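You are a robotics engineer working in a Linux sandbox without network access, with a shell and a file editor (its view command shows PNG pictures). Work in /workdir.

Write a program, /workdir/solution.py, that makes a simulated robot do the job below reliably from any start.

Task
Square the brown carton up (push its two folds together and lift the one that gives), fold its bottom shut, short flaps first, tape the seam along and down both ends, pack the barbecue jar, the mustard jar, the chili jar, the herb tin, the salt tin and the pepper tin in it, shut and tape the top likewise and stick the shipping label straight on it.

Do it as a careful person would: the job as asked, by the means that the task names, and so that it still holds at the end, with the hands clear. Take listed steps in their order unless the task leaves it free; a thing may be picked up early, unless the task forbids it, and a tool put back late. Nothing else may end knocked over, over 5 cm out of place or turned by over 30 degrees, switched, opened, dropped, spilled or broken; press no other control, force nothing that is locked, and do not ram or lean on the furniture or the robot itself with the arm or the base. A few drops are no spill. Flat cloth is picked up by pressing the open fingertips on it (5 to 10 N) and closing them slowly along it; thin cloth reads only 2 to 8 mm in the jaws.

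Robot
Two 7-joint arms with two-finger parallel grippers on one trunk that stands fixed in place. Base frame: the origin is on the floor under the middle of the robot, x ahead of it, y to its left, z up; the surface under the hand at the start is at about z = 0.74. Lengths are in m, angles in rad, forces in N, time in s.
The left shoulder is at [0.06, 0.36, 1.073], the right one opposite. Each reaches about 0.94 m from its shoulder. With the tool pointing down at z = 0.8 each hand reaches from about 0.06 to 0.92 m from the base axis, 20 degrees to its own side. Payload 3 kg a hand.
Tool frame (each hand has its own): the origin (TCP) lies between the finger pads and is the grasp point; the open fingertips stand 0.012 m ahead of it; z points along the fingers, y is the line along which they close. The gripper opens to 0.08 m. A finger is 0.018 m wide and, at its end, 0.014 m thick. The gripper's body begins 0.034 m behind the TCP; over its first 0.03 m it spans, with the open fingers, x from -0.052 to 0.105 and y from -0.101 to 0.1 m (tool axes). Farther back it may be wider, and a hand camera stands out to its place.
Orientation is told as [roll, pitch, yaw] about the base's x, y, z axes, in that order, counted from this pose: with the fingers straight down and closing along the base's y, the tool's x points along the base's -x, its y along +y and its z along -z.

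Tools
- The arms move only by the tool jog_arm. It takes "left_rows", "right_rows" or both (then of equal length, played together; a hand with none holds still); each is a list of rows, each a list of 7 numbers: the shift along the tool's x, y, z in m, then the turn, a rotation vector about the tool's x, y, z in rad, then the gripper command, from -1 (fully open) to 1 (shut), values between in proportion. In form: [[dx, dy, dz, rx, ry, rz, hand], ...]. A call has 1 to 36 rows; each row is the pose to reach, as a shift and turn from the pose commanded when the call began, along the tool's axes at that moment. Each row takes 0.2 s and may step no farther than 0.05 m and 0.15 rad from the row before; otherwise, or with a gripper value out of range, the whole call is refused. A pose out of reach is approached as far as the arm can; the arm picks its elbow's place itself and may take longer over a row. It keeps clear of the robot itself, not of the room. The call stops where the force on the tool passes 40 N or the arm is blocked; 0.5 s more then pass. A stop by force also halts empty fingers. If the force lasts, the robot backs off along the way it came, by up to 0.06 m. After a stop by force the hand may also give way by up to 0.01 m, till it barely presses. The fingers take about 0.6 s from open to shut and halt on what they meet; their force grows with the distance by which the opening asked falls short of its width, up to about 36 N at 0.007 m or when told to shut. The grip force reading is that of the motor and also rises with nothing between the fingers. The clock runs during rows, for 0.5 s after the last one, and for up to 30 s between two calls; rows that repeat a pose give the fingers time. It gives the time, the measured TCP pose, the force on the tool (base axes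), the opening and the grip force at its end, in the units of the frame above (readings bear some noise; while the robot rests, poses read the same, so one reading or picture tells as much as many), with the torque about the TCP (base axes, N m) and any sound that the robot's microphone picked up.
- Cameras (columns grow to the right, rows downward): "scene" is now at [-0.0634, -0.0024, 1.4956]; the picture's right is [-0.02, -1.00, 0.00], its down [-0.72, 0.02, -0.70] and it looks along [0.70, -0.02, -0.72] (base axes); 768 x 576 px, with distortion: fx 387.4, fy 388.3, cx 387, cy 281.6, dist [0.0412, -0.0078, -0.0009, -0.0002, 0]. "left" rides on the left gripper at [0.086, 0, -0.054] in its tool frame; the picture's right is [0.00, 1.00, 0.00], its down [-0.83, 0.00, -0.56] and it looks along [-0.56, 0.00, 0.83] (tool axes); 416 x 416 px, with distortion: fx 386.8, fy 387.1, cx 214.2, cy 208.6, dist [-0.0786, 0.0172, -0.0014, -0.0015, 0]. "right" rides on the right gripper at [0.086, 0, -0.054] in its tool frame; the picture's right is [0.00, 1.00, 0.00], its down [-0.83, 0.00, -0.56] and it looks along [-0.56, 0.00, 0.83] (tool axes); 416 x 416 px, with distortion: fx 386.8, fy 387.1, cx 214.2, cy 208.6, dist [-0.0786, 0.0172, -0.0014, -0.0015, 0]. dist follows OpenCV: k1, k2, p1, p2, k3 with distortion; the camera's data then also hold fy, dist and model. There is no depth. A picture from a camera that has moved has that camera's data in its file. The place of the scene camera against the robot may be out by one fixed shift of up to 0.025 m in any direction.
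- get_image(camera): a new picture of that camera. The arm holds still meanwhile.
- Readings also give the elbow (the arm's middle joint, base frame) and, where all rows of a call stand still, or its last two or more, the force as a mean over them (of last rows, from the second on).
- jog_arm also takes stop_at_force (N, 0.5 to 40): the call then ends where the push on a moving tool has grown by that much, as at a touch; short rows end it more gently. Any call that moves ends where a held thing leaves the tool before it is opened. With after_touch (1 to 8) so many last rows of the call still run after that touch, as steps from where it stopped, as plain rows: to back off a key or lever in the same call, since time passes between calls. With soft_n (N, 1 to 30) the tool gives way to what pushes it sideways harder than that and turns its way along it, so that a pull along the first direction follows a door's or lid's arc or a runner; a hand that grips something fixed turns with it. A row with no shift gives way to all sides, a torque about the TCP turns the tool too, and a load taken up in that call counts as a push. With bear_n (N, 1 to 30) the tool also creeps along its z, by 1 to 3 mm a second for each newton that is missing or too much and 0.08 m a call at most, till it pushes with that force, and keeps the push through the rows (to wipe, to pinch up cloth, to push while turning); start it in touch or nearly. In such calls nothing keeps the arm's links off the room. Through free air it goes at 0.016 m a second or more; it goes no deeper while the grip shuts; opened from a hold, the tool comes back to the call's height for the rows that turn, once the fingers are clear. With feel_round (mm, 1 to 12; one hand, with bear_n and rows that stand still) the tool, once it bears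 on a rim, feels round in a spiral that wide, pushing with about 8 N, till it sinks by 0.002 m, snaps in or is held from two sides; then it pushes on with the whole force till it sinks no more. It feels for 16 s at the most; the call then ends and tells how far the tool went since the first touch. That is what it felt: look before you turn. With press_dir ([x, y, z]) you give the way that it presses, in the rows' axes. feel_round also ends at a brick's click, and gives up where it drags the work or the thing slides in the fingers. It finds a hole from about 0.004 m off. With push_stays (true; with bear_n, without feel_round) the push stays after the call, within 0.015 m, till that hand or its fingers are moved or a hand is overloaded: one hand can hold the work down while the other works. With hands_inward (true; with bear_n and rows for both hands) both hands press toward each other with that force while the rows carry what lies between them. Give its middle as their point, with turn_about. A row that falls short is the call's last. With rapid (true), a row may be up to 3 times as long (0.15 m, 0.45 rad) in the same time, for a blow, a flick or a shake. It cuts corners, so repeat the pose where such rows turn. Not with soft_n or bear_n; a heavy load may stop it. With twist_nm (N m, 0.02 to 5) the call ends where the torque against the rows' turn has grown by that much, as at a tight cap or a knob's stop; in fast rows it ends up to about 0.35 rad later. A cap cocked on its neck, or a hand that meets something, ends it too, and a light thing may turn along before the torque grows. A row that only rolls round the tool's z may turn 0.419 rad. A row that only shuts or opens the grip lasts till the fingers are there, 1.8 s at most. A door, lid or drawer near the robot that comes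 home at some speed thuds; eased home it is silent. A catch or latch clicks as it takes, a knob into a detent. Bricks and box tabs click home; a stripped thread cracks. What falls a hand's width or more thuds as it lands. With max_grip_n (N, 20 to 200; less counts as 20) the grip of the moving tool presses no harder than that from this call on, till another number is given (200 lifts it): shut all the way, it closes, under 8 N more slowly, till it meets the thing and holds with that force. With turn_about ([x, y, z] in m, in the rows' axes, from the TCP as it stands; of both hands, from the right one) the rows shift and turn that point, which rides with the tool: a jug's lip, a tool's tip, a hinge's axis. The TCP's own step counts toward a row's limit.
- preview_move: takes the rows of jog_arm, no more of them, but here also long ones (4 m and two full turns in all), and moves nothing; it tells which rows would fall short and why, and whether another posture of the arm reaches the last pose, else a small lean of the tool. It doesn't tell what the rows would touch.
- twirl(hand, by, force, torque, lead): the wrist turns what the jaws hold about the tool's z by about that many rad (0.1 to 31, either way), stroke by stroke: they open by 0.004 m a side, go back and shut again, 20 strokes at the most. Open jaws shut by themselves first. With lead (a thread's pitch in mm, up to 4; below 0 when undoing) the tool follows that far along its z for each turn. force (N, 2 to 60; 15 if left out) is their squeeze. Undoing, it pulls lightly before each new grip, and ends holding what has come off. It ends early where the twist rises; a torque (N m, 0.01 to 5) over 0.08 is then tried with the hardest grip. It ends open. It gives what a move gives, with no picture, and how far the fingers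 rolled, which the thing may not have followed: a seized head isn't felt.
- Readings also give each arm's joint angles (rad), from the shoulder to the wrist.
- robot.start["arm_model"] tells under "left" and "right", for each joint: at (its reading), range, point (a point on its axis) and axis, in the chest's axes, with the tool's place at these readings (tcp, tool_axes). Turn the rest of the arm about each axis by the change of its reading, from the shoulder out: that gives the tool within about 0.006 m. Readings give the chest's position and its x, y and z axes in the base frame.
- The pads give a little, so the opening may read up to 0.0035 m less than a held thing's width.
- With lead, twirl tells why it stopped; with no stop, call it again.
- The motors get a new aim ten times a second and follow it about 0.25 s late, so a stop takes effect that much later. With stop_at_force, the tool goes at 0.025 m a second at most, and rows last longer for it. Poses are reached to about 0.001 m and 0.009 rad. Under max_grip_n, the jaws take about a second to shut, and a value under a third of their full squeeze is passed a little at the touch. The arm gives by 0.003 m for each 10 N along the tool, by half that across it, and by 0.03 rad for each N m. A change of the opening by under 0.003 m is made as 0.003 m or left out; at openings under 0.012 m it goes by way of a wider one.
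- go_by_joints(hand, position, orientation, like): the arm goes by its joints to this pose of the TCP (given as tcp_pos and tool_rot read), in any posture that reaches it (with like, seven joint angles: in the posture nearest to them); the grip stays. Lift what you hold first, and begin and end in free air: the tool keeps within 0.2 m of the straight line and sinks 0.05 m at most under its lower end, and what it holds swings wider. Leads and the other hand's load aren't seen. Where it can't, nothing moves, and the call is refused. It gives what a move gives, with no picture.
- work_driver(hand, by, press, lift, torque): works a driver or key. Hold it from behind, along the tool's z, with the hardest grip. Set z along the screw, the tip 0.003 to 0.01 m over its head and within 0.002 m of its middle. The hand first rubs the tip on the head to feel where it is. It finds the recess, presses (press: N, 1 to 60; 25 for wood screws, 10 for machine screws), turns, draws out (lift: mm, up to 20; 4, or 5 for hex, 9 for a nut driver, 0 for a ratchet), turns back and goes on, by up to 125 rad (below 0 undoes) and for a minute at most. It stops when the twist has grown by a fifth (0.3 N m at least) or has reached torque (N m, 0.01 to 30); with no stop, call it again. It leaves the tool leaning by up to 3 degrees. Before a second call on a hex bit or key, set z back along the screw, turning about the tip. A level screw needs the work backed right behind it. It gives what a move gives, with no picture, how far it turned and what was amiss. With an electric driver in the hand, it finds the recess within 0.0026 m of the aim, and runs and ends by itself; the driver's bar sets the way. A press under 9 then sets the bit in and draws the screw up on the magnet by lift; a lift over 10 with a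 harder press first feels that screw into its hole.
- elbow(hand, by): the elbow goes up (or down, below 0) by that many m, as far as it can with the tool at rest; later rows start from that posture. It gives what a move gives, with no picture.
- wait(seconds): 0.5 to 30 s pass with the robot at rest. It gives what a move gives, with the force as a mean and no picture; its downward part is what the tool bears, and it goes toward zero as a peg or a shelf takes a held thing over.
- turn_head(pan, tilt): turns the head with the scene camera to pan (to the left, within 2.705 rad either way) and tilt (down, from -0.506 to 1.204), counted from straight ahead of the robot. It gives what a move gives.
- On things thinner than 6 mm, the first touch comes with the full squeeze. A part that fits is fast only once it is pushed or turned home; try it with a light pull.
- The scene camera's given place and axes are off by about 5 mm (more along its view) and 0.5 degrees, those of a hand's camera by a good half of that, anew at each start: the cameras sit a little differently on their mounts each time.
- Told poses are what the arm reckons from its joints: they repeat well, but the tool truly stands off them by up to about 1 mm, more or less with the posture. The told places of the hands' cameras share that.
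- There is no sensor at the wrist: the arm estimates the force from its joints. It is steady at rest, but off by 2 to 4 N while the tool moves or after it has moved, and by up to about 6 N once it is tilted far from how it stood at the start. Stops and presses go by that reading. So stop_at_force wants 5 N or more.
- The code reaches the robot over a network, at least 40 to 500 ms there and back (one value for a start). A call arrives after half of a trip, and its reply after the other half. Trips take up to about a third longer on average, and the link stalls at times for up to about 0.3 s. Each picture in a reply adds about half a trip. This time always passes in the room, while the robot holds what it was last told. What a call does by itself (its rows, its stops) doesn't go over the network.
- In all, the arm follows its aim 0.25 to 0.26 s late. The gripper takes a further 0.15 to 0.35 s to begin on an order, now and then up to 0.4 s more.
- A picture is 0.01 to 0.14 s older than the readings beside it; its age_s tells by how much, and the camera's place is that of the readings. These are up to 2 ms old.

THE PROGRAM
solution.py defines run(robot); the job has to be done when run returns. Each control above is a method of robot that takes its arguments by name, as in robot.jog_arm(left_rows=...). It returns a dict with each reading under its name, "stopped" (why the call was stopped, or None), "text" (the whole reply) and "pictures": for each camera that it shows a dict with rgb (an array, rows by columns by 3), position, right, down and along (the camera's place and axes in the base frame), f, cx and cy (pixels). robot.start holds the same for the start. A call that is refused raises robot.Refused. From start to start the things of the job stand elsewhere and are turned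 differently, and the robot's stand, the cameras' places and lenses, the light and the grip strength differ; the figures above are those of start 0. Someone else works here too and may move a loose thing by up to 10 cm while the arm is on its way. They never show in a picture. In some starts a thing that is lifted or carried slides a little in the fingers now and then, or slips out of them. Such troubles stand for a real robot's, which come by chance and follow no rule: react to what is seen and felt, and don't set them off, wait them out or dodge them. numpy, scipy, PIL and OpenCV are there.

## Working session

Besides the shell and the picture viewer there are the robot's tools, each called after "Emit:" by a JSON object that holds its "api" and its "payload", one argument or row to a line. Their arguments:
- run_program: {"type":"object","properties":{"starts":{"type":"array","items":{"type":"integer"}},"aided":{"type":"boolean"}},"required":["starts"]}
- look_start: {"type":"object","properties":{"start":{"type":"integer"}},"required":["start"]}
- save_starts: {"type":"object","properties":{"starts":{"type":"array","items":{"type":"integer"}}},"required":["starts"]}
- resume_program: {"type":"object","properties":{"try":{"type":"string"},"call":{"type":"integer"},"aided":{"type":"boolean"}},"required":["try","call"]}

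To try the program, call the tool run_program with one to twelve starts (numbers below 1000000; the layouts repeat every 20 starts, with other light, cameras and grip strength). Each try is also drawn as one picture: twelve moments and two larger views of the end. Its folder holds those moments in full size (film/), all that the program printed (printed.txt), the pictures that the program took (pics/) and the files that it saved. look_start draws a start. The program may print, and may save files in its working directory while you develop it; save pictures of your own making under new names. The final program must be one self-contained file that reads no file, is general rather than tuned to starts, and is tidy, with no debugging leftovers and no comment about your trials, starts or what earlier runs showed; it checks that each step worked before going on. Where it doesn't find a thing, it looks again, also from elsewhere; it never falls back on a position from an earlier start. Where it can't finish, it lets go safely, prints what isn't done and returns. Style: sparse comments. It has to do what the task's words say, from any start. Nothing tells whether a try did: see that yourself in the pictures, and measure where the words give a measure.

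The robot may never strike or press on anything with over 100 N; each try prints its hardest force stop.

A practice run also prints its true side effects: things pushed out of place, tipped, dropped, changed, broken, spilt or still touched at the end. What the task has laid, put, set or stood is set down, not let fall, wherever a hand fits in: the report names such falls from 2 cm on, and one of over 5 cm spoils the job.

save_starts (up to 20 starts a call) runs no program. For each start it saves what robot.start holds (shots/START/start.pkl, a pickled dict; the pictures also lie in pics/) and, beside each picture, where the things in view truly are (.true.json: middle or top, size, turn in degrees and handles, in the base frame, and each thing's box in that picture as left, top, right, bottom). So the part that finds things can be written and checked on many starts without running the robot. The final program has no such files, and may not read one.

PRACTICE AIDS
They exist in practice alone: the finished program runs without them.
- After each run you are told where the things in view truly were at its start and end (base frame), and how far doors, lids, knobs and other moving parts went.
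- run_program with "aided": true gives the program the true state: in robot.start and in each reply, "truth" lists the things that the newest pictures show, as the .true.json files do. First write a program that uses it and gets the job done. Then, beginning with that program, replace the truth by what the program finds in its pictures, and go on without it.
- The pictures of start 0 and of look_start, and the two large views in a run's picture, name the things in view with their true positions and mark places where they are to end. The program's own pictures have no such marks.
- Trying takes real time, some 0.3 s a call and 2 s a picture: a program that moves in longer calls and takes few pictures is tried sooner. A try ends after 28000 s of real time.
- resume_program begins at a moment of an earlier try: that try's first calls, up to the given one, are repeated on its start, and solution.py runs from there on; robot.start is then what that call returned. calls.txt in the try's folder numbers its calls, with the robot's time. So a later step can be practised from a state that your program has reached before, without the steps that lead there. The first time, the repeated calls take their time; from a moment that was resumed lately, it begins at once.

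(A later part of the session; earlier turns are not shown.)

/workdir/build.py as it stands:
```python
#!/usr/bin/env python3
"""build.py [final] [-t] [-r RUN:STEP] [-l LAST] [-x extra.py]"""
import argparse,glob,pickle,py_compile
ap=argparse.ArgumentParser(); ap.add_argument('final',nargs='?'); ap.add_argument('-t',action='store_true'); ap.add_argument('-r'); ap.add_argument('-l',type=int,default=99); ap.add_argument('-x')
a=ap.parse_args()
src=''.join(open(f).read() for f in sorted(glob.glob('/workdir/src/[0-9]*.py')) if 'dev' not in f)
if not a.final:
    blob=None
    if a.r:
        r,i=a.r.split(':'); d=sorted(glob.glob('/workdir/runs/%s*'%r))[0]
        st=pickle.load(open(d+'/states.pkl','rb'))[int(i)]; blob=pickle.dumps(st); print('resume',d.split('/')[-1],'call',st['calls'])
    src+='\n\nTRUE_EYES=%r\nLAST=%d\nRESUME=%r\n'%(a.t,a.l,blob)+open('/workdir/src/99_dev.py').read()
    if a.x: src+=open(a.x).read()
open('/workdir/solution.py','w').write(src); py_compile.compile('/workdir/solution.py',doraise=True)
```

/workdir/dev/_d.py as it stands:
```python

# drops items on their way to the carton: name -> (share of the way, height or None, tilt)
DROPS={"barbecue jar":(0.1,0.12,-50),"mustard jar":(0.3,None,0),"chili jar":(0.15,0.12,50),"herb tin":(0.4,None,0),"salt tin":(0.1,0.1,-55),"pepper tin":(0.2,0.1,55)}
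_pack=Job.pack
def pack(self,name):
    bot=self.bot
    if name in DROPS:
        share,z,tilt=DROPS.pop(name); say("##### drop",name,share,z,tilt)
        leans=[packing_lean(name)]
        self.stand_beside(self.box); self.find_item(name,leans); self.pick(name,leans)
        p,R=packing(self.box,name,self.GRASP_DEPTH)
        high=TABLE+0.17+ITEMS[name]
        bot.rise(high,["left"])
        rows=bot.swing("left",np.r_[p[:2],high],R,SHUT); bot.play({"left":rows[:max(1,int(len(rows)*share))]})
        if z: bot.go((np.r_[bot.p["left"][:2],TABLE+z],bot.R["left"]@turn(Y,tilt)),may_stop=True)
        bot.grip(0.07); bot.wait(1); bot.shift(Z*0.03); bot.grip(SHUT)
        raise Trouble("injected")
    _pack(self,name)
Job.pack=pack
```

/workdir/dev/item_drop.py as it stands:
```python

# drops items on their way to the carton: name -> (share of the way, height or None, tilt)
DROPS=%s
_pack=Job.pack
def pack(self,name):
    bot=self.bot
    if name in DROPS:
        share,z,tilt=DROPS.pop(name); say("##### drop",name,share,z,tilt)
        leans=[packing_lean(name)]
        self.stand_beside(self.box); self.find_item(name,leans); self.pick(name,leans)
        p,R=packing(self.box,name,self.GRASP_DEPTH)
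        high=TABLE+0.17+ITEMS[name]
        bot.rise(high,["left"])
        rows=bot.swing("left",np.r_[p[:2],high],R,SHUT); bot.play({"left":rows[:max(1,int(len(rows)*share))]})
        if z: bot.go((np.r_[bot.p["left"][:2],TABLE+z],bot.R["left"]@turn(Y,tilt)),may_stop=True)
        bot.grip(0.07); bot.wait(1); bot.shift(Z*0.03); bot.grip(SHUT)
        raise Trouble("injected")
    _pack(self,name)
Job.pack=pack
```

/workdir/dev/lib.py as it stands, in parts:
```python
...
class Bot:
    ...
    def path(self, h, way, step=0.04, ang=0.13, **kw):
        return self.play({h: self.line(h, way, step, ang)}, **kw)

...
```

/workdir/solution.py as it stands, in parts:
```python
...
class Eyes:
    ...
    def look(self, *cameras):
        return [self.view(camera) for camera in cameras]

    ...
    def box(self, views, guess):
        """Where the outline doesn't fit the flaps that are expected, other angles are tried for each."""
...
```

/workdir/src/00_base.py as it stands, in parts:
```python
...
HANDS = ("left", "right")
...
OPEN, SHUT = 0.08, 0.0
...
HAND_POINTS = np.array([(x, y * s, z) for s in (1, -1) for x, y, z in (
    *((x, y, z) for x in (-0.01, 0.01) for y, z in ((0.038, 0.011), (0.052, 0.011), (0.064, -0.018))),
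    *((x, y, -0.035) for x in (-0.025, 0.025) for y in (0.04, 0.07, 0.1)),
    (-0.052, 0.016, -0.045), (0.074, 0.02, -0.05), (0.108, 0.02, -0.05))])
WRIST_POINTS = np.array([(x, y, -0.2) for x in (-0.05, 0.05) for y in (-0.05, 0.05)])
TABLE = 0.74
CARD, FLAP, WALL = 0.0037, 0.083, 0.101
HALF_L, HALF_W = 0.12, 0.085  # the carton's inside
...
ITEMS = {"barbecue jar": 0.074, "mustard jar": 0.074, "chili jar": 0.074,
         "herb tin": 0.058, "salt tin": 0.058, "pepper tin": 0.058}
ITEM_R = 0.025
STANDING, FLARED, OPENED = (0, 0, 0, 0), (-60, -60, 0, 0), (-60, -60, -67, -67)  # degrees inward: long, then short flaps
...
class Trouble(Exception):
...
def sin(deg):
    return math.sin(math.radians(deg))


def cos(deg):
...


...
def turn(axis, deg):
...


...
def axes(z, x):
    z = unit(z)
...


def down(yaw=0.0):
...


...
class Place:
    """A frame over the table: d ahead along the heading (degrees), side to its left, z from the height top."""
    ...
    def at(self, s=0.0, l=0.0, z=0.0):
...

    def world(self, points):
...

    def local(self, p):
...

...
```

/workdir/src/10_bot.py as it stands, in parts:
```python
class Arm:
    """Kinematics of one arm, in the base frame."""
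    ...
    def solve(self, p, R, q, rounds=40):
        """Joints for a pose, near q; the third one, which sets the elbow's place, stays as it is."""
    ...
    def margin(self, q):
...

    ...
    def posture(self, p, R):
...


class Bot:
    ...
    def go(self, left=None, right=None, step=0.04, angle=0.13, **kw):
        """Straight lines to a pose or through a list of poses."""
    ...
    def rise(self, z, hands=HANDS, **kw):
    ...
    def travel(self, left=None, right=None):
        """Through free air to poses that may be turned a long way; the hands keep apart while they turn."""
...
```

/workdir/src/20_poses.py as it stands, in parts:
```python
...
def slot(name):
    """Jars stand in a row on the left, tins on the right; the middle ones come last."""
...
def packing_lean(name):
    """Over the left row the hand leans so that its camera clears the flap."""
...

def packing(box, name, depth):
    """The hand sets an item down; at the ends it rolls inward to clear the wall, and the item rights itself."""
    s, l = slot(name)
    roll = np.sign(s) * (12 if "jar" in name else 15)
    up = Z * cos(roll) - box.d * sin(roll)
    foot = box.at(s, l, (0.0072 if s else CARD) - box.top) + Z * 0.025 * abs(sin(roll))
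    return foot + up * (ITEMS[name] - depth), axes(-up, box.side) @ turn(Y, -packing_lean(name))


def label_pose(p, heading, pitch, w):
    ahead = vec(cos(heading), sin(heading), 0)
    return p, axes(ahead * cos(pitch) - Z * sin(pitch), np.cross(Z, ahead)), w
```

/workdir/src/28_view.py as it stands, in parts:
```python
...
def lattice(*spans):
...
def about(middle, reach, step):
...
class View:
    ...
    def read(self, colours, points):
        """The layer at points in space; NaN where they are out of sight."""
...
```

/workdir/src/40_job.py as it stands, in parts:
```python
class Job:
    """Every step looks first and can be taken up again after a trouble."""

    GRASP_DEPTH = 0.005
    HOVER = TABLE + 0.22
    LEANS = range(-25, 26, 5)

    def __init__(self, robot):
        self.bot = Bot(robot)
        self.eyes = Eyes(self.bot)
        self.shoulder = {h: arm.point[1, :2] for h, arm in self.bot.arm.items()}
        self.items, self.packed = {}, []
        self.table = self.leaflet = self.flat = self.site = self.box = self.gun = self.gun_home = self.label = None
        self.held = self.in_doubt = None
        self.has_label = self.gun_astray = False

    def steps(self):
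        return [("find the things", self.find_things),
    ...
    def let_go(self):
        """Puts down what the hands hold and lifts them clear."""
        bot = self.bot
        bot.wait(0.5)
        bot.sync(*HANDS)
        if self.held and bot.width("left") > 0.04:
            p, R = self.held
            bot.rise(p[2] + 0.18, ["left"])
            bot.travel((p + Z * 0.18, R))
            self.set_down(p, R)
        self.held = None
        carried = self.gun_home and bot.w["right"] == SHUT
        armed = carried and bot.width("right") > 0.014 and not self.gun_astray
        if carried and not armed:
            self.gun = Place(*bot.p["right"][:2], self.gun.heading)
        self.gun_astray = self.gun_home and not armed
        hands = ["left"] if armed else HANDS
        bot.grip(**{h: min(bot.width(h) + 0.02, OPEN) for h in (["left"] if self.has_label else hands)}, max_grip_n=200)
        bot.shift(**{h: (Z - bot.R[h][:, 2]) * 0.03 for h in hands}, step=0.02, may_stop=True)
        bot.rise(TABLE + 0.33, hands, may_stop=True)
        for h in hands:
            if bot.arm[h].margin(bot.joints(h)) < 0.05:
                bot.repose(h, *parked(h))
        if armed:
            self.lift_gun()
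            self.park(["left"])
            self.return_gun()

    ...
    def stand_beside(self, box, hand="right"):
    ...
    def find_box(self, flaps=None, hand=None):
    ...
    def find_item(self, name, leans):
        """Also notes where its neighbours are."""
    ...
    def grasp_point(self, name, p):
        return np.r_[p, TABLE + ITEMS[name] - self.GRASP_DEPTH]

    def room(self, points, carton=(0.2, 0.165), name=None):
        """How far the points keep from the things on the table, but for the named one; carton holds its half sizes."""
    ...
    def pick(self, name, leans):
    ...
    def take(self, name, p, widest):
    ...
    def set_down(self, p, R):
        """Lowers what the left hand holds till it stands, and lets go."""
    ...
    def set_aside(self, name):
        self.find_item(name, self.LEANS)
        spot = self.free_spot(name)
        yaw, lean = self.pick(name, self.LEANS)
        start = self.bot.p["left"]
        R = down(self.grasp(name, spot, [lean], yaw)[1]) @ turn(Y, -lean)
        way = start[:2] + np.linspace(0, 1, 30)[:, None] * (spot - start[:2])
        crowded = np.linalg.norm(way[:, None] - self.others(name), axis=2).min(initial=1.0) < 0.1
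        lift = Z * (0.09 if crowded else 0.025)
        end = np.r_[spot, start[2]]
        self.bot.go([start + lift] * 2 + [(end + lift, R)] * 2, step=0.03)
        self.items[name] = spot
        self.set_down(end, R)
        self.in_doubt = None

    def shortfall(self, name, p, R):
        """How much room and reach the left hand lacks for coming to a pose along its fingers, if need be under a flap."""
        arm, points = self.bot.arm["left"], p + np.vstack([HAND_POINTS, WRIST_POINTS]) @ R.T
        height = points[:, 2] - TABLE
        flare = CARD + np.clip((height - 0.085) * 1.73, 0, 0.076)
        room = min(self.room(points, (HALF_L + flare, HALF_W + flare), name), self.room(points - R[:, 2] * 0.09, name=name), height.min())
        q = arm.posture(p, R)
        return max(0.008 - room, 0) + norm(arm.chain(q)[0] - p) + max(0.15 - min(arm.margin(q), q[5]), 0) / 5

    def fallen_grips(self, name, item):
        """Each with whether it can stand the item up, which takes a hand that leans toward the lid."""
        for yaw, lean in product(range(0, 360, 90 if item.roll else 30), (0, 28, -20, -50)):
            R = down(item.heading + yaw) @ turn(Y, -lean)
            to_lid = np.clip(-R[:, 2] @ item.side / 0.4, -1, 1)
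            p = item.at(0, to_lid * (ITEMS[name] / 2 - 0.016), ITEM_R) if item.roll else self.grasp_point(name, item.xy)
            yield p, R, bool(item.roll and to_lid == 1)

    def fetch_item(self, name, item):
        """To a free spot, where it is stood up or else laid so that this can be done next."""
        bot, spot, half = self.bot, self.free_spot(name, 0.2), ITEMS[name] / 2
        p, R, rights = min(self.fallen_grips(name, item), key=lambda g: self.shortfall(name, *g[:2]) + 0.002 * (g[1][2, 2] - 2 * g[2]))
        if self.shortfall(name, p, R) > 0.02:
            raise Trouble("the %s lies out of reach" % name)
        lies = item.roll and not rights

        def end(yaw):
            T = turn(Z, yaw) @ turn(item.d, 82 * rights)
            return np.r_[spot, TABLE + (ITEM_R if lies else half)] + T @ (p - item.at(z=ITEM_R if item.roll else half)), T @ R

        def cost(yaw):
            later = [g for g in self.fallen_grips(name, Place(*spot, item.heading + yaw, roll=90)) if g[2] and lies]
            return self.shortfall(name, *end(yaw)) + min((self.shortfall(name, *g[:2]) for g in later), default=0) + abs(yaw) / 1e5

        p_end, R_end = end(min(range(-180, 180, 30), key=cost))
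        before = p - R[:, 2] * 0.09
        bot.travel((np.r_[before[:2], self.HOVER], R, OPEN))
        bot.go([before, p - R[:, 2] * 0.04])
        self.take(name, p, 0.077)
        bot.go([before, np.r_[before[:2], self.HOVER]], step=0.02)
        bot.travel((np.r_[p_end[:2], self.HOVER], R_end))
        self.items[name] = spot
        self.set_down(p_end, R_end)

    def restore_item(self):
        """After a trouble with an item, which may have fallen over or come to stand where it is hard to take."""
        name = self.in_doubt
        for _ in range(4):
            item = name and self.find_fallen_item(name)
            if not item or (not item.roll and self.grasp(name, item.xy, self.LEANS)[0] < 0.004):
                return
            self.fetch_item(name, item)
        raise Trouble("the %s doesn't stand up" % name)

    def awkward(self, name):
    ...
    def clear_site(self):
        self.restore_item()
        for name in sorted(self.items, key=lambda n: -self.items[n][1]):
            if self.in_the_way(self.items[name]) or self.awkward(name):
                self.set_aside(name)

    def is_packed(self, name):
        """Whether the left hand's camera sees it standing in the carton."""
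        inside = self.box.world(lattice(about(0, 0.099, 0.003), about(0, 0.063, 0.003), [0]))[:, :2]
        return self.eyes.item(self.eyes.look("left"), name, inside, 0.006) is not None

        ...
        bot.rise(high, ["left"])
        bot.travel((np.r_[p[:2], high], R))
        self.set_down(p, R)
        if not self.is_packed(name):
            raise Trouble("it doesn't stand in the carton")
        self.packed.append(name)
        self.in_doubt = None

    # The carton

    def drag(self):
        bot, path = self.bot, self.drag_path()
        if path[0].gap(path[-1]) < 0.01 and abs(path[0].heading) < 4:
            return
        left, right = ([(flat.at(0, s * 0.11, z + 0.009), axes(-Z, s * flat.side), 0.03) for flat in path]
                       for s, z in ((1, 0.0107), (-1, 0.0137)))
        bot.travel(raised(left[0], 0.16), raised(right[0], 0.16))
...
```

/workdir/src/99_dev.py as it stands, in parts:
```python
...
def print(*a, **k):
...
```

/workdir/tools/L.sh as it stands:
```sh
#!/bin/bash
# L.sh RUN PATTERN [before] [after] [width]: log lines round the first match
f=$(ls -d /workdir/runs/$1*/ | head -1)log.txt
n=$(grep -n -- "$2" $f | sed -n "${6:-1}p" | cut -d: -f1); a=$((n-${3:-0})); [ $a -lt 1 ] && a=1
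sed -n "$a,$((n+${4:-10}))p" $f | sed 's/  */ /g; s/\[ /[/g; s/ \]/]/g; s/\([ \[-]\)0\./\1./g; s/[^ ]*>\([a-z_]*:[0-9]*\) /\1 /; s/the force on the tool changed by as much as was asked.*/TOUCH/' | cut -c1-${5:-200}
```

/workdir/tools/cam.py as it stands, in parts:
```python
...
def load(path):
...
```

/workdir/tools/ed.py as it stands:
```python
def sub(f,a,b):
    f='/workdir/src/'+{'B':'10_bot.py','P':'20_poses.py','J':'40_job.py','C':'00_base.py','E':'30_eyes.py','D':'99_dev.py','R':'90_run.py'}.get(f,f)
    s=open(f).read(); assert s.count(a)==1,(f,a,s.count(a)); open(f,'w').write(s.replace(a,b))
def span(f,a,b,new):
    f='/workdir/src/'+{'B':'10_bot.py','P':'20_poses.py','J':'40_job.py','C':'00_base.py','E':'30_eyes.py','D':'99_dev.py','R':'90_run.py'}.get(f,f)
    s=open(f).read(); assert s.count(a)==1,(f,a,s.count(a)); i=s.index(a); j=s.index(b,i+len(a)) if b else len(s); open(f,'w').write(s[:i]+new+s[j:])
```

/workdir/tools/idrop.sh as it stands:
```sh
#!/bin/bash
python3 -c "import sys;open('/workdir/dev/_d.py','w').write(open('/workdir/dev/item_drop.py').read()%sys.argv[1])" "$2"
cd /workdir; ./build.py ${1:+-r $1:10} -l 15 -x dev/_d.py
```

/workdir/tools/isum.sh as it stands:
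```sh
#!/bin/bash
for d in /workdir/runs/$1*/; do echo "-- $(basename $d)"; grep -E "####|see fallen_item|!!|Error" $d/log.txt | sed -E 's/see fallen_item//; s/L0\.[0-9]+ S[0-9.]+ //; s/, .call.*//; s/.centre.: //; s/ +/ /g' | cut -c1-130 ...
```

View /workdir/v/a.png

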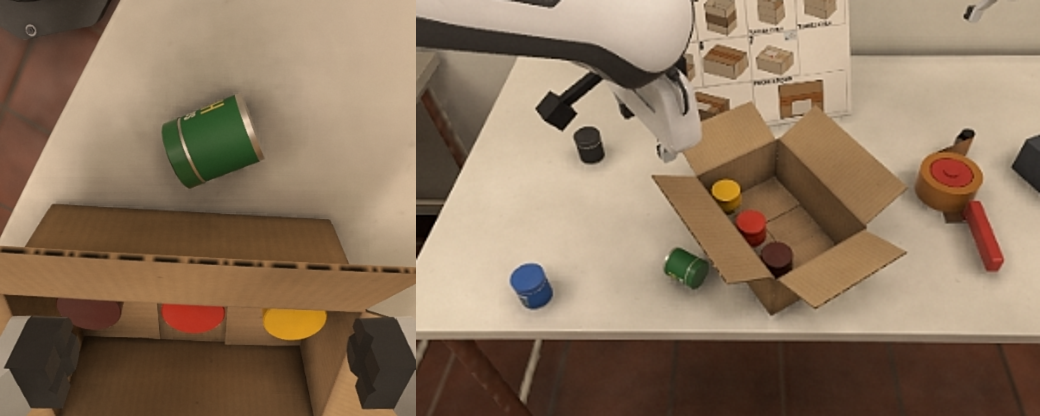

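```bash
cd /workdir && python3 - <<'E'
import sys; sys.path.insert(0,'tools')
from ed import *
span('J','    def fallen_grips(self, name, item):','    def fetch_item','''    def fallen_grips(self, name, item):
        """Each with whether it can stand the item up, which takes a hand that leans toward the lid."""
        askew = (-22, 0, 22)
        across = [yaw + by for yaw in (90, 270) for by in askew]
        by_ends = [yaw + by for yaw in (0, 180) for by in (askew if "tin" in name else [0])]
        for yaw, lean in product(across + by_ends if item.roll else range(0, 360, 30), (0, 28, -20, -50)):
            R = down(item.heading + yaw) @ turn(Y, -lean)
            to_lid = np.clip(-R[:, 2] @ item.side / 0.4, -1, 1) * (yaw % 90 == 0)
            p = item.at(0, to_lid * (ITEMS[name] / 2 - 0.016), ITEM_R) if item.roll else self.grasp_point(name, item.xy)
            yield p, R, bool(item.roll and to_lid == 1)

''')
sub('J','self.room(points - R[:, 2] * 0.09, name=name)','self.room(points - R[:, 2] * 0.12, name=name)')
sub('J','before = p - R[:, 2] * 0.09','before = p - R[:, 2] * 0.12')
E
cat > tools/grips.py <<'E'
import sys,pickle,time,types
sys.path.insert(0,'/workdir/tools')
exec(''.join(open(f).read() for f in sorted(__import__('glob').glob('/workdir/src/[0-4]*.py'))))
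st=pickle.load(open('/workdir/runs/089_start52/states.pkl','rb'))[13]; d=pickle.loads(st['state'])
job=Job.__new__(Job)
for k,v in d['job'].items(): setattr(job,k,Place(*v[1:]) if isinstance(v,tuple) and len(v)==6 and v[0]=='Place' else v)
job.bot=types.SimpleNamespace(arm={h:Arm({'arm_model':st['model'],**st},h) for h in HANDS})
for name in ('herb tin','chili jar'):
  job.packed=[n for n in ITEMS]
  for s,l in ((0,0.115),(0,0.135),(0,0.16),(0,0.2),(0,0.24),(0.1,0.135),(-0.1,0.135)):
    out=[]
    t=time.time()
    for h in (0,30,60,90,None):
        item=Place(*job.box.at(s,l)[:2],job.box.heading+(h or 0),roll=0 if h is None else 90)
        out.append(min(job.shortfall(name,*g[:2]) for g in job.fallen_grips(name,item)))
    print(name,s,l,np.round(out,3),round((time.time()-t)/5,1),flush=True)
E
timeout 500 python3 tools/grips.py
```

```text
herb tin 0 0.115 [0.026 0.08  0.034 0.042 0.067] 1.4
herb tin 0 0.135 [0.007 0.06  0.01  0.017 0.047] 1.5
herb tin 0 0.16 [0.    0.035 0.    0.003 0.022] 1.5
herb tin 0 0.2 [0. 0. 0. 0. 0.] 1.6
herb tin 0 0.24 [0. 0. 0. 0. 0.] 1.8
herb tin 0.1 0.135 [0.001 0.025 0.009 0.01  0.045] 1.7
herb tin -0.1 0.135 [0.028 0.053 0.044 0.028 0.047] 1.9
chili jar 0 0.115 [0.016 0.091 0.064 0.042 0.087] 1.3
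chili jar 0 0.135 [0.005 0.071 0.044 0.017 0.067] 1.3
chili jar 0 0.16 [0.    0.048 0.019 0.004 0.042] 1.3
chili jar 0 0.2 [0.    0.008 0.    0.    0.001] 1.4
chili jar 0 0.24 [0. 0. 0. 0. 0.] 1.4
chili jar 0.1 0.135 [0.    0.025 0.027 0.01  0.064] 1.4
chili jar -0.1 0.135 [0.028 0.056 0.044 0.058 0.065] 1.4
```

```bash
cd /workdir && python3 - <<'E'
import sys; sys.path.insert(0,'tools')
from ed import *
sub('J','range(0, 360, 30), (0, 28, -20, -50)):','range(0, 360, 30), (0, 28, -20, -50 if item.roll else -65)):')
sub('J','if self.shortfall(name, p, R) > 0.02:','if self.shortfall(name, p, R) > 0.05:')
E
tools/idrop.sh 086_start52 '{"barbecue jar":(0.5,None,0),"herb tin":(0.4,None,0),"salt tin":(0.1,0.1,-55),"pepper tin":(0.2,0.1,55)}'
```

```text
resume 086_start52 call 313
```

Emit:
{"api": "resume_program", "payload": {
  "try": "086_start52",
  "call": 313,
  "aided": true
}}

```text
start 52: the program ran to its end; ended at 1131 s after 295 calls; force stops 0; side effects: mo salt was dropped, not set down; salt tin was let fall 6 cm into its place; picture: runs/090_start52/film.png
truly, at the start (base frame, m): brown carton middle [0.478, -0.029, 0.742], turned -83.0 degrees; barbecue jar middle [0.399, 0.165, 0.777], turned -96.0 degrees; brown carton inside top [0.434, -0.035, 0.828], turned -83.0 degrees; mustard jar middle [0.573, 0.185, 0.777], turned 144.0 degrees; chili jar middle [0.7, 0.163, 0.777], turned 31.0 degrees; herb tin middle [0.477, 0.249, 0.769], turned -91.0 degrees; salt tin middle [0.397, 0.329, 0.769], turned -130.0 degrees; pepper tin middle [0.691, 0.295, 0.769], turned 125.0 degrees; shipping label middle [0.642, -0.609, 0.815], turned -66.0 degrees; brown carton back wall middle [0.5, -0.198, 0.752], turned to 178.0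 degrees (shut 90.0, open 0.0); brown carton back top flap middle [0.594, -0.185, 0.752], turned to 0.0 degrees (shut 90.0, open 0.0); brown carton back bottom flap middle [0.407, -0.21, 0.752], turned to 0.0 degrees (shut 90.0, open 0.0); brown carton front top flap middle [0.571, -0.017, 0.742], turned to 0.0 degrees (shut 90.0, open 0.0); brown carton left wall middle [0.474, 0.006, 0.749], turned to 2.0 degrees (shut 90.0, open 0.0); brown carton left top flap middle [0.563, 0.017, 0.749], turned to 0.0 degrees (shut 90.0, open 0.0); brown carton front bottom flap middle [0.385, -0.041, 0.742], turned to 0.0 degrees (shut 90.0, open 0.0)
truly, at the end (base frame, m): brown carton middle [0.471, 0.023, 0.792], turned 31.0 degrees; barbecue jar middle [0.43, -0.047, 0.784], turned -107.0 degrees; brown carton inside top [0.516, -0.051, 0.748], turned 31.0 degrees; mustard jar middle [0.564, 0.032, 0.784], turned 132.0 degrees; chili jar middle [0.496, -0.009, 0.78], turned 89.0 degrees; herb tin middle [0.469, -0.114, 0.776], turned -93.0 degrees; salt tin middle [0.405, 0.304, 0.765], turned -137.0 degrees; pepper tin middle [0.691, 0.295, 0.769], turned 125.0 degrees; shipping label middle [0.642, -0.609, 0.815], turned -66.0 degrees; brown carton back top flap middle [0.586, -0.153, 0.865], turned to -59.4 degrees (shut 90.0, open 0.0); red tape gun middle [0.591, -0.385, 0.769], turned 1.0 degrees; brown carton back wall middle [0.567, -0.121, 0.792], turned to 92.2 degrees (shut 90.0, open 0.0); brown carton front top flap middle [0.451, 0.056, 0.864], turned to -60.6 degrees (shut 90.0, open 0.0); brown carton right top flap middle [0.656, 0.037, 0.857], turned to -65.7 degrees (shut 90.0, open 0.0); brown carton left top flap middle [0.382, -0.135, 0.855],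 turned to -68.0 degrees (shut 90.0, open 0.0); brown carton back bottom flap middle [0.544, -0.085, 0.742], turned to 90.0 degrees (shut 90.0, open 0.0)
truly, parts that move: brown carton back wall turns from 90 (shut) to 0 (open) degrees: 178 at the start, 92.2 to 178 on the way, 92.2 at the end; brown carton back top flap turns from 90 (shut) to 0 (open) degrees: 0 at the start, -59.4 to 0 on the way, -59.4 at the end; brown carton back bottom flap turns from 90 (shut) to 0 (open) degrees: 0 at the start, 0 to 90 on the way, 90 at the end; brown carton front top flap turns from 90 (shut) to 0 (open) degrees: 0 at the start, -60.6 to 0 on the way, -60.6 at the end; brown carton left wall turns from 90 (shut) to 0 (open) degrees: 2 at the start, 2 to 87.8 on the way, 87.8 at the end; brown carton left top flap turns from 90 (shut) to 0 (open) degrees: 0 at the start, -68.1 to 0 on the way, -68 at the end; brown carton front bottom flap turns from 90 (shut) to 0 (open) degrees: 0 at the start, 0 to 90.1 on the way, 90 at the end; brown carton right top flap turns from 90 (shut) to 0 (open) degrees: -65.7 at the start, -65.7 to -65.7 on the way, -65.7 at the end
pack the barbecue jar: injected
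pack the barbecue jar: a move fell short (stopped in row 1 (left hand): the force on the tool changed by as much as was asked; the commanded pose now 
pack the herb tin: injected
pack the salt tin: injected
pack the salt tin: a move fell short (out of reach)
pack the salt tin: a move fell short (out of reach)
pack the salt tin: a move fell short (out of reach)
FAILED in pack the salt tin Trouble('gave up')
```

```bash
cd /workdir && tools/isum.sh 090; tools/L.sh 090 "!! pack the salt tin: a move" 5 0 420 1; tools/L.sh 090 "!! pack the barbecue jar: a move" 4 0 200 1
```

```text
-- 090_start52
##### drop barbecue jar 0.5 None 0
!! pack the barbecue jar: injected
 barbecue jar [ 0.352 0.405 94.998] 0.15 err 270 mm -85.0 deg BAD 90 | {[0.363, 0.135, 0.766], 'tilt': 90
 barbecue jar NONE 0.03 None | {[0.363, 0.135, 0.766], 'tilt': 90
 barbecue jar [ 0.363 0.136 140.054] 0.53 err 0 mm -39.9 deg 90 | {[0.363, 0.135, 0.766], 'tilt': 90
 barbecue jar [ 0.358 0.14 129.58 ] 0.32 err 6 mm -50.4 deg BAD 90 | {[0.363, 0.135, 0.766], 'tilt': 90
!! pack the barbecue jar: a move fell short (stopped in row 1 (left hand): the force on the tool changed by as much as was asked; 
 barbecue jar [ 0.358 0.14 132.105] 0.34 err 6 mm -47.9 deg BAD 90 | {[0.363, 0.136, 0.766], 'tilt': 90
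 barbecue jar [ 0.651 0.475 149.672] 0.64 err 0 mm -30.3 deg 90 | {[0.651, 0.474, 0.766], 'tilt': 90
 barbecue jar [ 0.657 0.485 -0.707] 0.29 err 2 mm -0.7 deg 0 | {[0.659, 0.483, 0.777], 'tilt': 0
##### drop herb tin 0.4 None 0
!! pack the herb tin: injected
 herb tin [ 0.443 0.137 114.785] 0.07 err 11 mm -65.2 deg BAD 90 | {[0.453, 0.13, 0.769], 'tilt': 0
 herb tin [0.454 0.131 0.659] 0.32 err 0 mm 0.7 deg 0 | {[0.453, 0.13, 0.769], 'tilt': 0
 herb tin [0.539 0.24 1.822] 0.31 err 1 mm 1.8 deg 0 | {[0.539, 0.238, 0.769], 'tilt': 0
##### drop salt tin 0.1 0.1 -55
!! pack the salt tin: injected
 salt tin [ 0.404 0.307 44.003] 0.36 err 2 mm 44.0 deg 90 | {[0.405, 0.304, 0.765], 'tilt': 89
!! pack the salt tin: a move fell short (out of reach)
 salt tin [ 0.404 0.307 44.118] 0.35 err 2 mm 44.1 deg 90 | {[0.405, 0.304, 0.765], 'tilt': 89
!! pack the salt tin: a move fell short (out of reach)
 salt tin [ 0.403 0.307 44.096] 0.31 err 3 mm 44.1 deg 90 | {[0.405, 0.304, 0.765], 'tilt': 89
!! pack the salt tin: a move fell short (out of reach)
!! FAILED in pack the salt tin Trouble('gave up')
 573 1076.2 stand_beside:1098 | r [.659 -.276 1.045] F[1 1 0] w0.0794 q[.1 .2 . 1.8 .2 1.2 -2.1]
 574 1078.5 hover:1224 | l [.381 .355 .96] F[-1 0 0] w0.0760 q[-.4 -.6 .4 2.9 .3 .8 -1.1]
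 575 1079.6 hover:1224 | l [.382 .356 .961] F[0 0 -1] w0.0760 q[-.4 -.6 .4 2.9 .3 .8 -1.1]
 see fallen_item salt tin [.404 .307 44.003] L0.55 S0.36 .36 err 2 mm 44.0 deg 90 | {'centre': [.405, .304, .765], 'tilt': 89, 'call': 576}
 577 1084.7 fetch_item:1307 | l [.364 .357 .96] F[-1 -2 0] w0.0802 q[-1.2 -1.6 1.2 3. 1.6 1.7 -1.9] >> left hand out of reach, approached as far as the arm can: row 4 (row 4: joint 4 at its end (1 is at the shoulder); short by .003 m and .052 rad)
!! pack the salt tin: a move fell short (out of reach)
 351 706.7 fetch_item:1307 | l [.385 .189 .96] F[0 -1 2] w0.0802 q[.1 -.3 .2 2.7 .7 1. -2.2]
 352 707.9 fetch_item:1307 | l [.385 .19 .959] F[0 -1 1] w0.0802 q[.1 -.3 .2 2.7 .7 1. -2.2]
 353 709.8 fetch_item:1308 | l [.366 .156 .8] F[-2 0 -1] w0.0802 q[.2 .2 .3 2.7 1.1 .5 -2.6]
 354 712.5 take:1239 | l [.358 .14 .768] F[-1 0 -1] w0.0802 q[.2 .3 .3 2.6 1.2 .4 -2.7] >> stopped in row 1 (left hand): TOUCH
!! pack the barbecue jar: a move fell short (stopped in row 1 (left hand): TOUCH
```

```bash
cd /workdir && grep -h -E "stopped in row" runs/0[5-8]*/log.txt | grep -v -E "TOUCH|changed by as much" | sed -E 's/^ *[0-9]+ +[0-9.]+ //; s/:[0-9]+//g; s/ F\[.*>>/ >>/' | awk '{$1=$1};1' | grep -i -E "slip|left the|leave" | sed -E 's/>> stopped in (row [0-9]+).*/\1/' | cut -c1-90 | sort | head -60
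```

```text
!! clear the work place: a move fell short (stopped in row 10 (left hand): the held thing 
!! clear the work place: a move fell short (stopped in row 4 (left hand): the held thing l
!! clear the work place: a move fell short (stopped in row 4 (left hand): the held thing l
!! clear the work place: a move fell short (stopped in row 4 (left hand): the held thing l
!! clear the work place: a move fell short (stopped in row 4 (left hand): the held thing l
!! clear the work place: a move fell short (stopped in row 4 (left hand): the held thing l
!! clear the work place: a move fell short (stopped in row 4 (left hand): the held thing l
!! clear the work place: a move fell short (stopped in row 5 (left hand): the held thing l
!! drop: a move fell short (stopped in row 4 (right hand): the held thing left the tool; t
!! pack the barbecue jar: a move fell short (stopped in row 5 (left hand): the held thing 
!! pack the chili jar: a move fell short (stopped in row 4 (left hand): the held thing lef
!! pack the herb tin: a move fell short (stopped in row 5 (left hand): the held thing left
!! pack the herb tin: a move fell short (stopped in row 7 (left hand): the held thing left
!! pack the mustard jar: a move fell short (stopped in row 4 (left hand): the held thing l
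!! pack the pepper tin: a move fell short (stopped in row 7 (left hand): the held thing le
!! pack the salt tin: a move fell short (stopped in row 4 (left hand): the held thing left
!! tape the bottom: a move fell short (stopped in row 10 (right hand): the held thing left
!! tape the bottom: a move fell short (stopped in row 4 (right hand): the held thing left 
!! tape the bottom: a move fell short (stopped in row 4 (right hand): the held thing left 
!! tape the bottom: a move fell short (stopped in row 4 (right hand): the held thing left 
!! tape the bottom: a move fell short (stopped in row 7 (right hand): the held thing left 
!! tape the top: a move fell short (stopped in row 4 (right hand): the held thing left the
!! tape the top: a move fell short (stopped in row 4 (right hand): the held thing left the
!! tape the top: a move fell short (stopped in row 5 (right hand): the held thing left the
!! tape the top: a move fell short (stopped in row 6 (right hand): the held thing left the
!! tape the top: a move fell short (stopped in row 7 (right hand): the held thing left the
!! tape the top: a move fell short (stopped in row 7 (right hand): the held thing left the
<run_path>.Trouble: a move fell short (stopped in row 13 (right hand): the held thing left
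attempt>pack | l [0.634 0.352 0.985] row 5
attempt>pack | l [0.635 0.313 0.917] row 4
attempt>tape>take_gun | r [ 0.501 -0.385 0.877] row 4
attempt>tape>take_gun | r [ 0.518 -0.408 0.94 ] row 6
attempt>tape>take_gun | r [ 0.522 -0.325 0.879] row 4
attempt>tried>pack | l [0.533 0.186 0.968] row 7
attempt>tried>pack | l [0.554 0.112 0.969] row 7
attempt>tried>pack | l [0.589 0.378 0.926] row 4
attempt>tried>pack | l [0.675 0.203 0.935] row 5
attempt>tried>pack | l [0.765 0.178 0.926] row 4
attempt>tried>tape | r [ 0.66 -0.157 1.052] row 5
attempt>tried>tape | r [ 0.685 -0.148 1.136] row 7
clear_site>persist>set_aside | l [0.597 0.208 0.899] row 4
persist>pack | l [0.824 0.216 0.943] row 4
pt>tried>tape>take_gun | r [ 0.505 -0.313 0.878] row 4
pt>tried>tape>take_gun | r [ 0.505 -0.465 1.06 ] row 10
pt>tried>tape>take_gun | r [ 0.536 -0.305 0.976] row 7
pt>tried>tape>take_gun | r [ 0.541 -0.328 0.874] row 4
pt>tried>tape>take_gun | r [ 0.554 -0.284 0.873] row 4
pt>tried>tape>take_gun | r [ 0.619 -0.335 0.976] row 7
t>tape>tried>take_gun | r [ 0.601 -0.396 0.875] row 4
tape>tape>return_gun | r [ 0.522 -0.329 0.944] row 13
tempt>clear_site>set_aside | l [0.346 0.263 0.899] row 4
tempt>clear_site>set_aside | l [0.59 0.415 0.898] row 4
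tempt>clear_site>set_aside | l [0.69 0.039 0.834] row 4
tried>clear_site>set_aside | l [ 0.669 -0.009 0.9 ] row 4
tried>clear_site>set_aside | l [0.345 0.264 0.899] row 4
tried>clear_site>set_aside | l [0.551 0.261 0.883] row 5
tried>clear_site>set_aside | l [0.779 0.193 0.899] row 10
tried>clear_site>set_aside | l [0.823 0.041 0.882] row 4
```

```bash
cd /workdir && python3 - <<'E'
import sys; sys.path.insert(0,'tools')
from ed import *
span('P','def packing(box, name, depth):','def label_pose','''def packing(box, name, s, l):
    """The hand sets an item down; at the ends it rolls inward to clear the wall, and the item rights itself."""
    roll = np.clip(s / 0.077, -1, 1) * (12 if "jar" in name else 15)
    up = Z * cos(roll) - box.d * sin(roll)
    foot = box.at(s, l, (0.0072 if s else CARD) - box.top) + Z * 0.025 * abs(sin(roll))
    return foot + up * (ITEMS[name] - GRASP_DEPTH), axes(-up, box.side) @ turn(Y, -packing_lean(name))


''')
sub('J','    GRASP_DEPTH = 0.005\n','')
sub('J','ITEMS[name] - self.GRASP_DEPTH','ITEMS[name] - GRASP_DEPTH')
sub('C','ITEM_R = 0.025','ITEM_R, GRASP_DEPTH = 0.025, 0.005')
span('J','    def is_packed(self, name):','    # The carton','''    def in_carton(self, name):
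        inside = self.box.world(lattice(about(0, 0.099, 0.003), about(0, 0.063, 0.003), [0]))[:, :2]
        return self.eyes.item(self.eyes.look("left"), name, inside, 0.006)

    def retake(self, name):
        """Takes an item that has slipped into the carton, to set it down properly; tells whether it is there."""
        bot, box = self.bot, self.box
        bot.travel((box.at(0, 0.03, 0.16), axes(-Z, box.side), 0.076))
        item = self.in_carton(name)
        if item:
            p, R = packing(box, name, *box.local(item.xy))
            p[:2] = item.xy
            bot.go([(p + Z * 0.14, R, 0.061), p + Z * 0.04])
            self.take(name, p, 0.056)
        return bool(item)

    def pack(self, name):
        bot, leans = self.bot, [packing_lean(name)]
        self.stand_beside(self.box)
        if not (self.in_doubt and self.retake(name)):
            self.restore_item()
            self.find_item(name, leans)
            if self.awkward(name):
                self.set_aside(name)
                self.find_item(name, leans)
            self.pick(name, leans)
            self.find_box(hand="right")
        p, R = packing(self.box, name, *slot(name))
        high = TABLE + 0.17 + ITEMS[name]
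        bot.rise(high, ["left"])
        bot.travel((np.r_[p[:2], high], R))
        self.set_down(p, R)
        if not self.in_carton(name):
            raise Trouble("it doesn't stand in the carton")
        self.packed.append(name)
        self.in_doubt = None

''')
span('J','    def shortfall(self, name, p, R):','    def fallen_grips','''    def shortfall(self, name, p, R):
        """How much room and reach the left hand lacks for coming to a pose along its fingers, if need be under a flap."""
        arm, points = self.bot.arm["left"], p + np.vstack([HAND_POINTS, WRIST_POINTS]) @ R.T
        height = points[:, 2] - TABLE
        flare = CARD + np.clip((height - 0.085) * 1.73, 0, 0.076)
        room = min(self.room(points, (HALF_L + flare, HALF_W + flare), name), self.room(points - R[:, 2] * 0.12, name=name), height.min())
        lack, q = max(0.008 - room, 0), arm.posture(p, R)
        for point in (p, self.above(p, R)):
            q, error = arm.solve(point, R, q)
            lack += 3 * error + max(0.15 - min(arm.margin(q), q[5]), 0) / 5
        return lack

    def above(self, p, R):
        return np.r_[p[:2] - R[:2, 2] * 0.12, self.HOVER - 0.02]

''')
span('J','        p, R, rights = min(self.fallen_grips','        if self.shortfall(name, p, R) >','''        grips = sorted(self.fallen_grips(name, item), key=lambda g: self.shortfall(name, *g[:2]) + 0.002 * (g[1][2, 2] - 2 * g[2]))
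        p, R, rights = grips[self.misses]
        self.misses += 1
''')
span('J','        before = p - R[:, 2] * 0.12','    def restore_item','''        way = [self.above(p, R), p - R[:, 2] * 0.12]
        bot.travel((way[0], R, OPEN))
        bot.go(way + [p - R[:, 2] * 0.04])
        self.take(name, p, 0.077)
        bot.go(way[::-1], step=0.02)
        bot.travel((self.above(p_end, R_end), R_end))
        self.items[name], self.misses = spot, 0
        bot.go(p_end + Z * 0.1)
        self.set_down(p_end, R_end)

''')
sub('J','self.has_label = self.gun_astray = False\n','self.has_label = self.gun_astray = False\n        self.misses = 0\n')
sub('J','''            self.set_down(p, R)
        self.held = None
        carried''','''            self.set_down(p, R)
        elif self.held:
            self.items[self.in_doubt] = bot.p["left"][:2]
        self.held = None
        carried''')
sub('J','''                self.set_aside(name)

    def in_carton''','''                self.set_aside(name)
        self.in_doubt = None

    def in_carton''')
sub('J','''        self.set_down(end, R)
        self.in_doubt = None
''','''        self.set_down(end, R)
''')
s=open('dev/item_drop.py').read().replace("packing(self.box,name,self.GRASP_DEPTH)","packing(self.box,name,*slot(name))").replace("if z: bot.go((","if z: bot.go((")
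open('dev/item_drop.py','w').write(s)
E
tools/idrop.sh 086_start52 '{"barbecue jar":(1,0.13,0),"mustard jar":(1,0.11,0),"herb tin":(1,0.12,0),"salt tin":(0.1,0.1,-55),"pepper tin":(0.2,0.1,55)}'
```

```text
resume 086_start52 call 313
```

Emit:
{"api": "resume_program", "payload": {
  "try": "086_start52",
  "call": 313,
  "aided": true
}}

```text
start 52: the program ran to its end; ended at 824 s after 119 calls; force stops 0; side effects: mustard jar was let fall 3 cm into its place; picture: runs/091_start52/film.png
truly, at the start (base frame, m): brown carton middle [0.478, -0.029, 0.742], turned -83.0 degrees; barbecue jar middle [0.399, 0.165, 0.777], turned -96.0 degrees; brown carton inside top [0.434, -0.035, 0.828], turned -83.0 degrees; mustard jar middle [0.573, 0.185, 0.777], turned 144.0 degrees; chili jar middle [0.7, 0.163, 0.777], turned 31.0 degrees; herb tin middle [0.477, 0.249, 0.769], turned -91.0 degrees; salt tin middle [0.397, 0.329, 0.769], turned -130.0 degrees; pepper tin middle [0.691, 0.295, 0.769], turned 125.0 degrees; shipping label middle [0.642, -0.609, 0.815], turned -66.0 degrees; brown carton back wall middle [0.5, -0.198, 0.752], turned to 178.0 degrees (shut 90.0, open 0.0); brown carton back top flap middle [0.594, -0.185, 0.752], turned to 0.0 degrees (shut 90.0, open 0.0); brown carton back bottom flap middle [0.407, -0.21, 0.752], turned to 0.0 degrees (shut 90.0, open 0.0); brown carton front top flap middle [0.571, -0.017, 0.742], turned to 0.0 degrees (shut 90.0, open 0.0); brown carton left wall middle [0.474, 0.006, 0.749], turned to 2.0 degrees (shut 90.0, open 0.0); brown carton left top flap middle [0.563, 0.017, 0.749], turned to 0.0 degrees (shut 90.0, open 0.0); brown carton front bottom flap middle [0.385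, -0.041, 0.742], turned to 0.0 degrees (shut 90.0, open 0.0)
truly, at the end (base frame, m): brown carton middle [0.475, 0.029, 0.792], turned 32.0 degrees; barbecue jar middle [0.449, -0.036, 0.784], turned -104.0 degrees; brown carton inside top [0.521, -0.046, 0.748], turned 32.0 degrees; mustard jar middle [0.576, 0.038, 0.784], turned 133.0 degrees; chili jar middle [0.7, 0.163, 0.777], turned 31.0 degrees; herb tin middle [0.501, 0.348, 0.769], turned -88.0 degrees; salt tin middle [0.397, 0.329, 0.769], turned -130.0 degrees; pepper tin middle [0.691, 0.295, 0.769], turned 125.0 degrees; shipping label middle [0.642, -0.609, 0.815], turned -66.0 degrees; brown carton right top flap middle [0.66, 0.042, 0.857], turned to -65.8 degrees (shut 90.0, open 0.0); brown carton front top flap middle [0.456, 0.061, 0.864], turned to -60.4 degrees (shut 90.0, open 0.0); brown carton back top flap middle [0.591, -0.147, 0.866], turned to -59.1 degrees (shut 90.0, open 0.0); brown carton right wall middle [0.627, 0.02, 0.793], turned to 87.8 degrees (shut 90.0, open 0.0); brown carton back wall middle [0.572, -0.116, 0.793], turned to 92.2 degrees (shut 90.0, open 0.0); brown carton left top flap middle [0.386, -0.13, 0.856], turned to -67.5 degrees (shut 90.0, open 0.0); brown carton right bottom flap middle [0.591, -0.004, 0.746], turned to 89.7 degrees (shut 90.0, open 0.0)
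truly, parts that move: brown carton back wall turns from 90 (shut) to 0 (open) degrees: 178 at the start, 92.2 to 178 on the way, 92.2 at the end; brown carton back top flap turns from 90 (shut) to 0 (open) degrees: 0 at the start, -59.4 to 0 on the way, -59.1 at the end; brown carton back bottom flap turns from 90 (shut) to 0 (open) degrees: 0 at the start, 0 to 90 on the way, 89.9 at the end; brown carton front top flap turns from 90 (shut) to 0 (open) degrees: 0 at the start, -60.6 to 0 on the way, -60.4 at the end; brown carton left wall turns from 90 (shut) to 0 (open) degrees: 2 at the start, 2 to 87.8 on the way, 87.8 at the end; brown carton left top flap turns from 90 (shut) to 0 (open) degrees: 0 at the start, -68.1 to 0 on the way, -67.5 at the end; brown carton front bottom flap turns from 90 (shut) to 0 (open) degrees: 0 at the start, 0 to 90.1 on the way, 89.8 at the end; brown carton right top flap turns from 90 (shut) to 0 (open) degrees: -65.7 at the start, -74.7 to -65.5 on the way, -65.8 at the end
pack the barbecue jar: injected
pack the barbecue jar: a move fell short (stopped in row 2 (left hand): the force on the tool changed by as much as was asked; the commanded pose now 
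pack the mustard jar: injected
pack the mustard jar: a move fell short (stopped in row 1 (left hand): the force on the tool changed by as much as was asked; the commanded pose now l
pack the mustard jar: a move fell short (stopped in row 2 (left hand): the force on the tool changed by as much as was asked; the commanded pose now l
pack the mustard jar: a move fell short (stopped in row 2 (left hand): the force on the tool changed by as much as was asked; the commanded pose now l
FAILED in pack the mustard jar Trouble('gave up')
```

```bash
cd /workdir && grep -E "retake|take:|see item|!!" runs/091*/log.txt | cut -c1-170 | sed -E 's/ +/ /g; s/q\[.*\]//' | sed -n 1,42p
```

```text
 see item herb tin [0.5 0.349 0. ] L0.97 0.67 err 1 mm 0.0 deg 
 see item salt tin [0.397 0.33 0. ] L0.85 0.66 err 1 mm 0.0 deg 
 see item barbecue jar [0.41 0.43 0. ] L0.99 0.85 err 1 mm 0.0 deg 
 see item barbecue jar [0.41 0.43 0. ] L0.94 0.77 err 1 mm 0.0 deg 
 325 661.6 >tried:987>pack:2035>pick:1235>take:1240 | l [0.41 0.43 0.809] F[ 0 -1 1] w0.0756 
 326 664.1 >tried:987>pack:2035>pick:1235>take:1241 | l [0.41 0.43 0.809] F[ 0 -1 1] w0.0509 
!! pack the barbecue jar: injected
 342 690.3 ried:987>pack:2043>pack:1363>retake:1351 | l [0.456 0.022 1.07 ] F[-1 -2 0] w0.0201 
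 343 691.9 ried:987>pack:2043>pack:1363>retake:1351 | l [0.504 0.023 1.006] F[-2 -1 0] w0.0764 
 344 693.6 ried:987>pack:2043>pack:1363>retake:1351 | l [0.504 0.022 1.006] F[-2 -1 0] w0.0764 
 345 694.8 ried:987>pack:2043>pack:1363>retake:1351 | l [ 0.504 -0.021 1.004] F[-2 -1 0] w0.0764 
 see item barbecue jar [ 0.43 -0.052 0. ] L1.00 0.83 err 1 mm 0.0 deg 
 347 697.6 ried:987>pack:2043>pack:1363>retake:1356 | l [ 0.43 -0.052 0.858] F[-1 0 -1] w0.0612 
 348 699.5 ack:2043>pack:1363>retake:1357>take:1240 | l [ 0.43 -0.052 0.845] F[ 0 -1 -1] w0.0612  >> stopped in row 2 (left hand): the f
!! pack the barbecue jar: a move fell short (stopped in row 2 (left hand): the force on the tool changed by as much as was asked; the commanded pose now lies on the row's
 356 711.0 ried:987>pack:2043>pack:1363>retake:1351 | l [0.439 0.022 1.07 ] F[-1 -1 -2] w0.0802 
 357 712.5 ried:987>pack:2043>pack:1363>retake:1351 | l [0.502 0.021 1.007] F[-2 0 0] w0.0760 
 358 713.8 ried:987>pack:2043>pack:1363>retake:1351 | l [ 0.505 -0.021 1.004] F[-2 -2 1] w0.0760 
 see item barbecue jar [ 0.423 -0.056 0. ] L1.00 0.82 err 0 mm 0.0 deg 
 360 716.5 ried:987>pack:2043>pack:1363>retake:1356 | l [ 0.424 -0.057 0.859] F[-3 -2 1] w0.0612 
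 361 719.0 ack:2043>pack:1363>retake:1357>take:1240 | l [ 0.425 -0.056 0.819] F[0 0 2] w0.0608 
 362 721.1 ack:2043>pack:1363>retake:1357>take:1241 | l [ 0.425 -0.057 0.819] F[-3 0 2] w0.0524 
 see item barbecue jar [ 0.439 -0.044 0. ] L1.00 0.94 err 2 mm 0.0 deg 
 see item chili jar [0.683 0.186 0. ] L0.67 0.36 err 28 mm 0.0 deg BAD
 see item pepper tin [0.691 0.297 0. ] L0.95 0.72 err 1 mm 0.0 deg 
 see item mustard jar [0.599 0.278 0. ] L1.00 1.00 err 1 mm 0.0 deg 
 see item mustard jar [0.598 0.278 0. ] L1.00 0.93 err 1 mm 0.0 deg 
 383 752.4 >tried:987>pack:2035>pick:1235>take:1240 | l [0.598 0.278 0.809] F[-1 -3 0] w0.0756 
 384 754.6 >tried:987>pack:2035>pick:1235>take:1241 | l [0.598 0.278 0.809] F[-1 -3 0] w0.0509 
!! pack the mustard jar: injected
 398 776.4 ried:987>pack:2043>pack:1363>retake:1351 | l [0.549 0.021 1.07 ] F[-1 -1 1] w0.0201 
 399 777.9 ried:987>pack:2043>pack:1363>retake:1351 | l [0.504 0.022 1.005] F[-1 0 0] w0.0756 
 400 779.1 ried:987>pack:2043>pack:1363>retake:1351 | l [ 0.503 -0.021 1.005] F[-2 -1 -2] w0.0756 
 see item mustard jar [0.564 0.031 0. ] L1.00 0.89 err 1 mm 0.0 deg 
 402 782.0 ried:987>pack:2043>pack:1363>retake:1356 | l [0.563 0.032 0.86 ] F[-2 -2 -1] w0.0604 
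 403 783.7 ack:2043>pack:1363>retake:1357>take:1240 | l [0.564 0.032 0.85 ] F[-2 -2 2] w0.0608  >> stopped in row 1 (left hand): the for
!! pack the mustard jar: a move fell short (stopped in row 1 (left hand): the force on the tool changed by as much as was asked; the commanded pose now lies on the row's 
 410 794.0 ried:987>pack:2043>pack:1363>retake:1351 | l [0.504 0.021 1.006] F[-1 -3 0] w0.0756 
 411 795.5 ried:987>pack:2043>pack:1363>retake:1351 | l [ 0.503 -0.022 1.004] F[-3 -1 -1] w0.0756 
 see item mustard jar [0.568 0.034 0. ] L1.00 0.86 err 2 mm 0.0 deg 
 413 798.4 ried:987>pack:2043>pack:1363>retake:1356 | l [0.568 0.034 0.859] F[-1 -1 0] w0.0608 
 414 800.2 ack:2043>pack:1363>retake:1357>take:1240 | l [0.569 0.034 0.85 ] F[0 0 1] w0.0612  >> stopped in row 2 (left hand): the force
```

```bash
cd /workdir && python3 - <<'E'
import sys; sys.path.insert(0,'tools')
from ed import *
sub('J','''            p, R = packing(box, name, *box.local(item.xy))
            p[:2] = item.xy
''','''            s, l = box.local(item.xy)
            p, R = packing(box, name, s, l)
            p[:2] = box.at(s * 0.925, l)[:2]  # the outer finger just fits in between the item and the wall
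''')
E
tools/idrop.sh 086_start52 '{"barbecue jar":(1,0.13,0),"mustard jar":(1,0.11,0),"herb tin":(1,0.12,0),"salt tin":(0.1,0.1,-55),"pepper tin":(0.2,0.1,55)}'
```

```text
resume 086_start52 call 313
```

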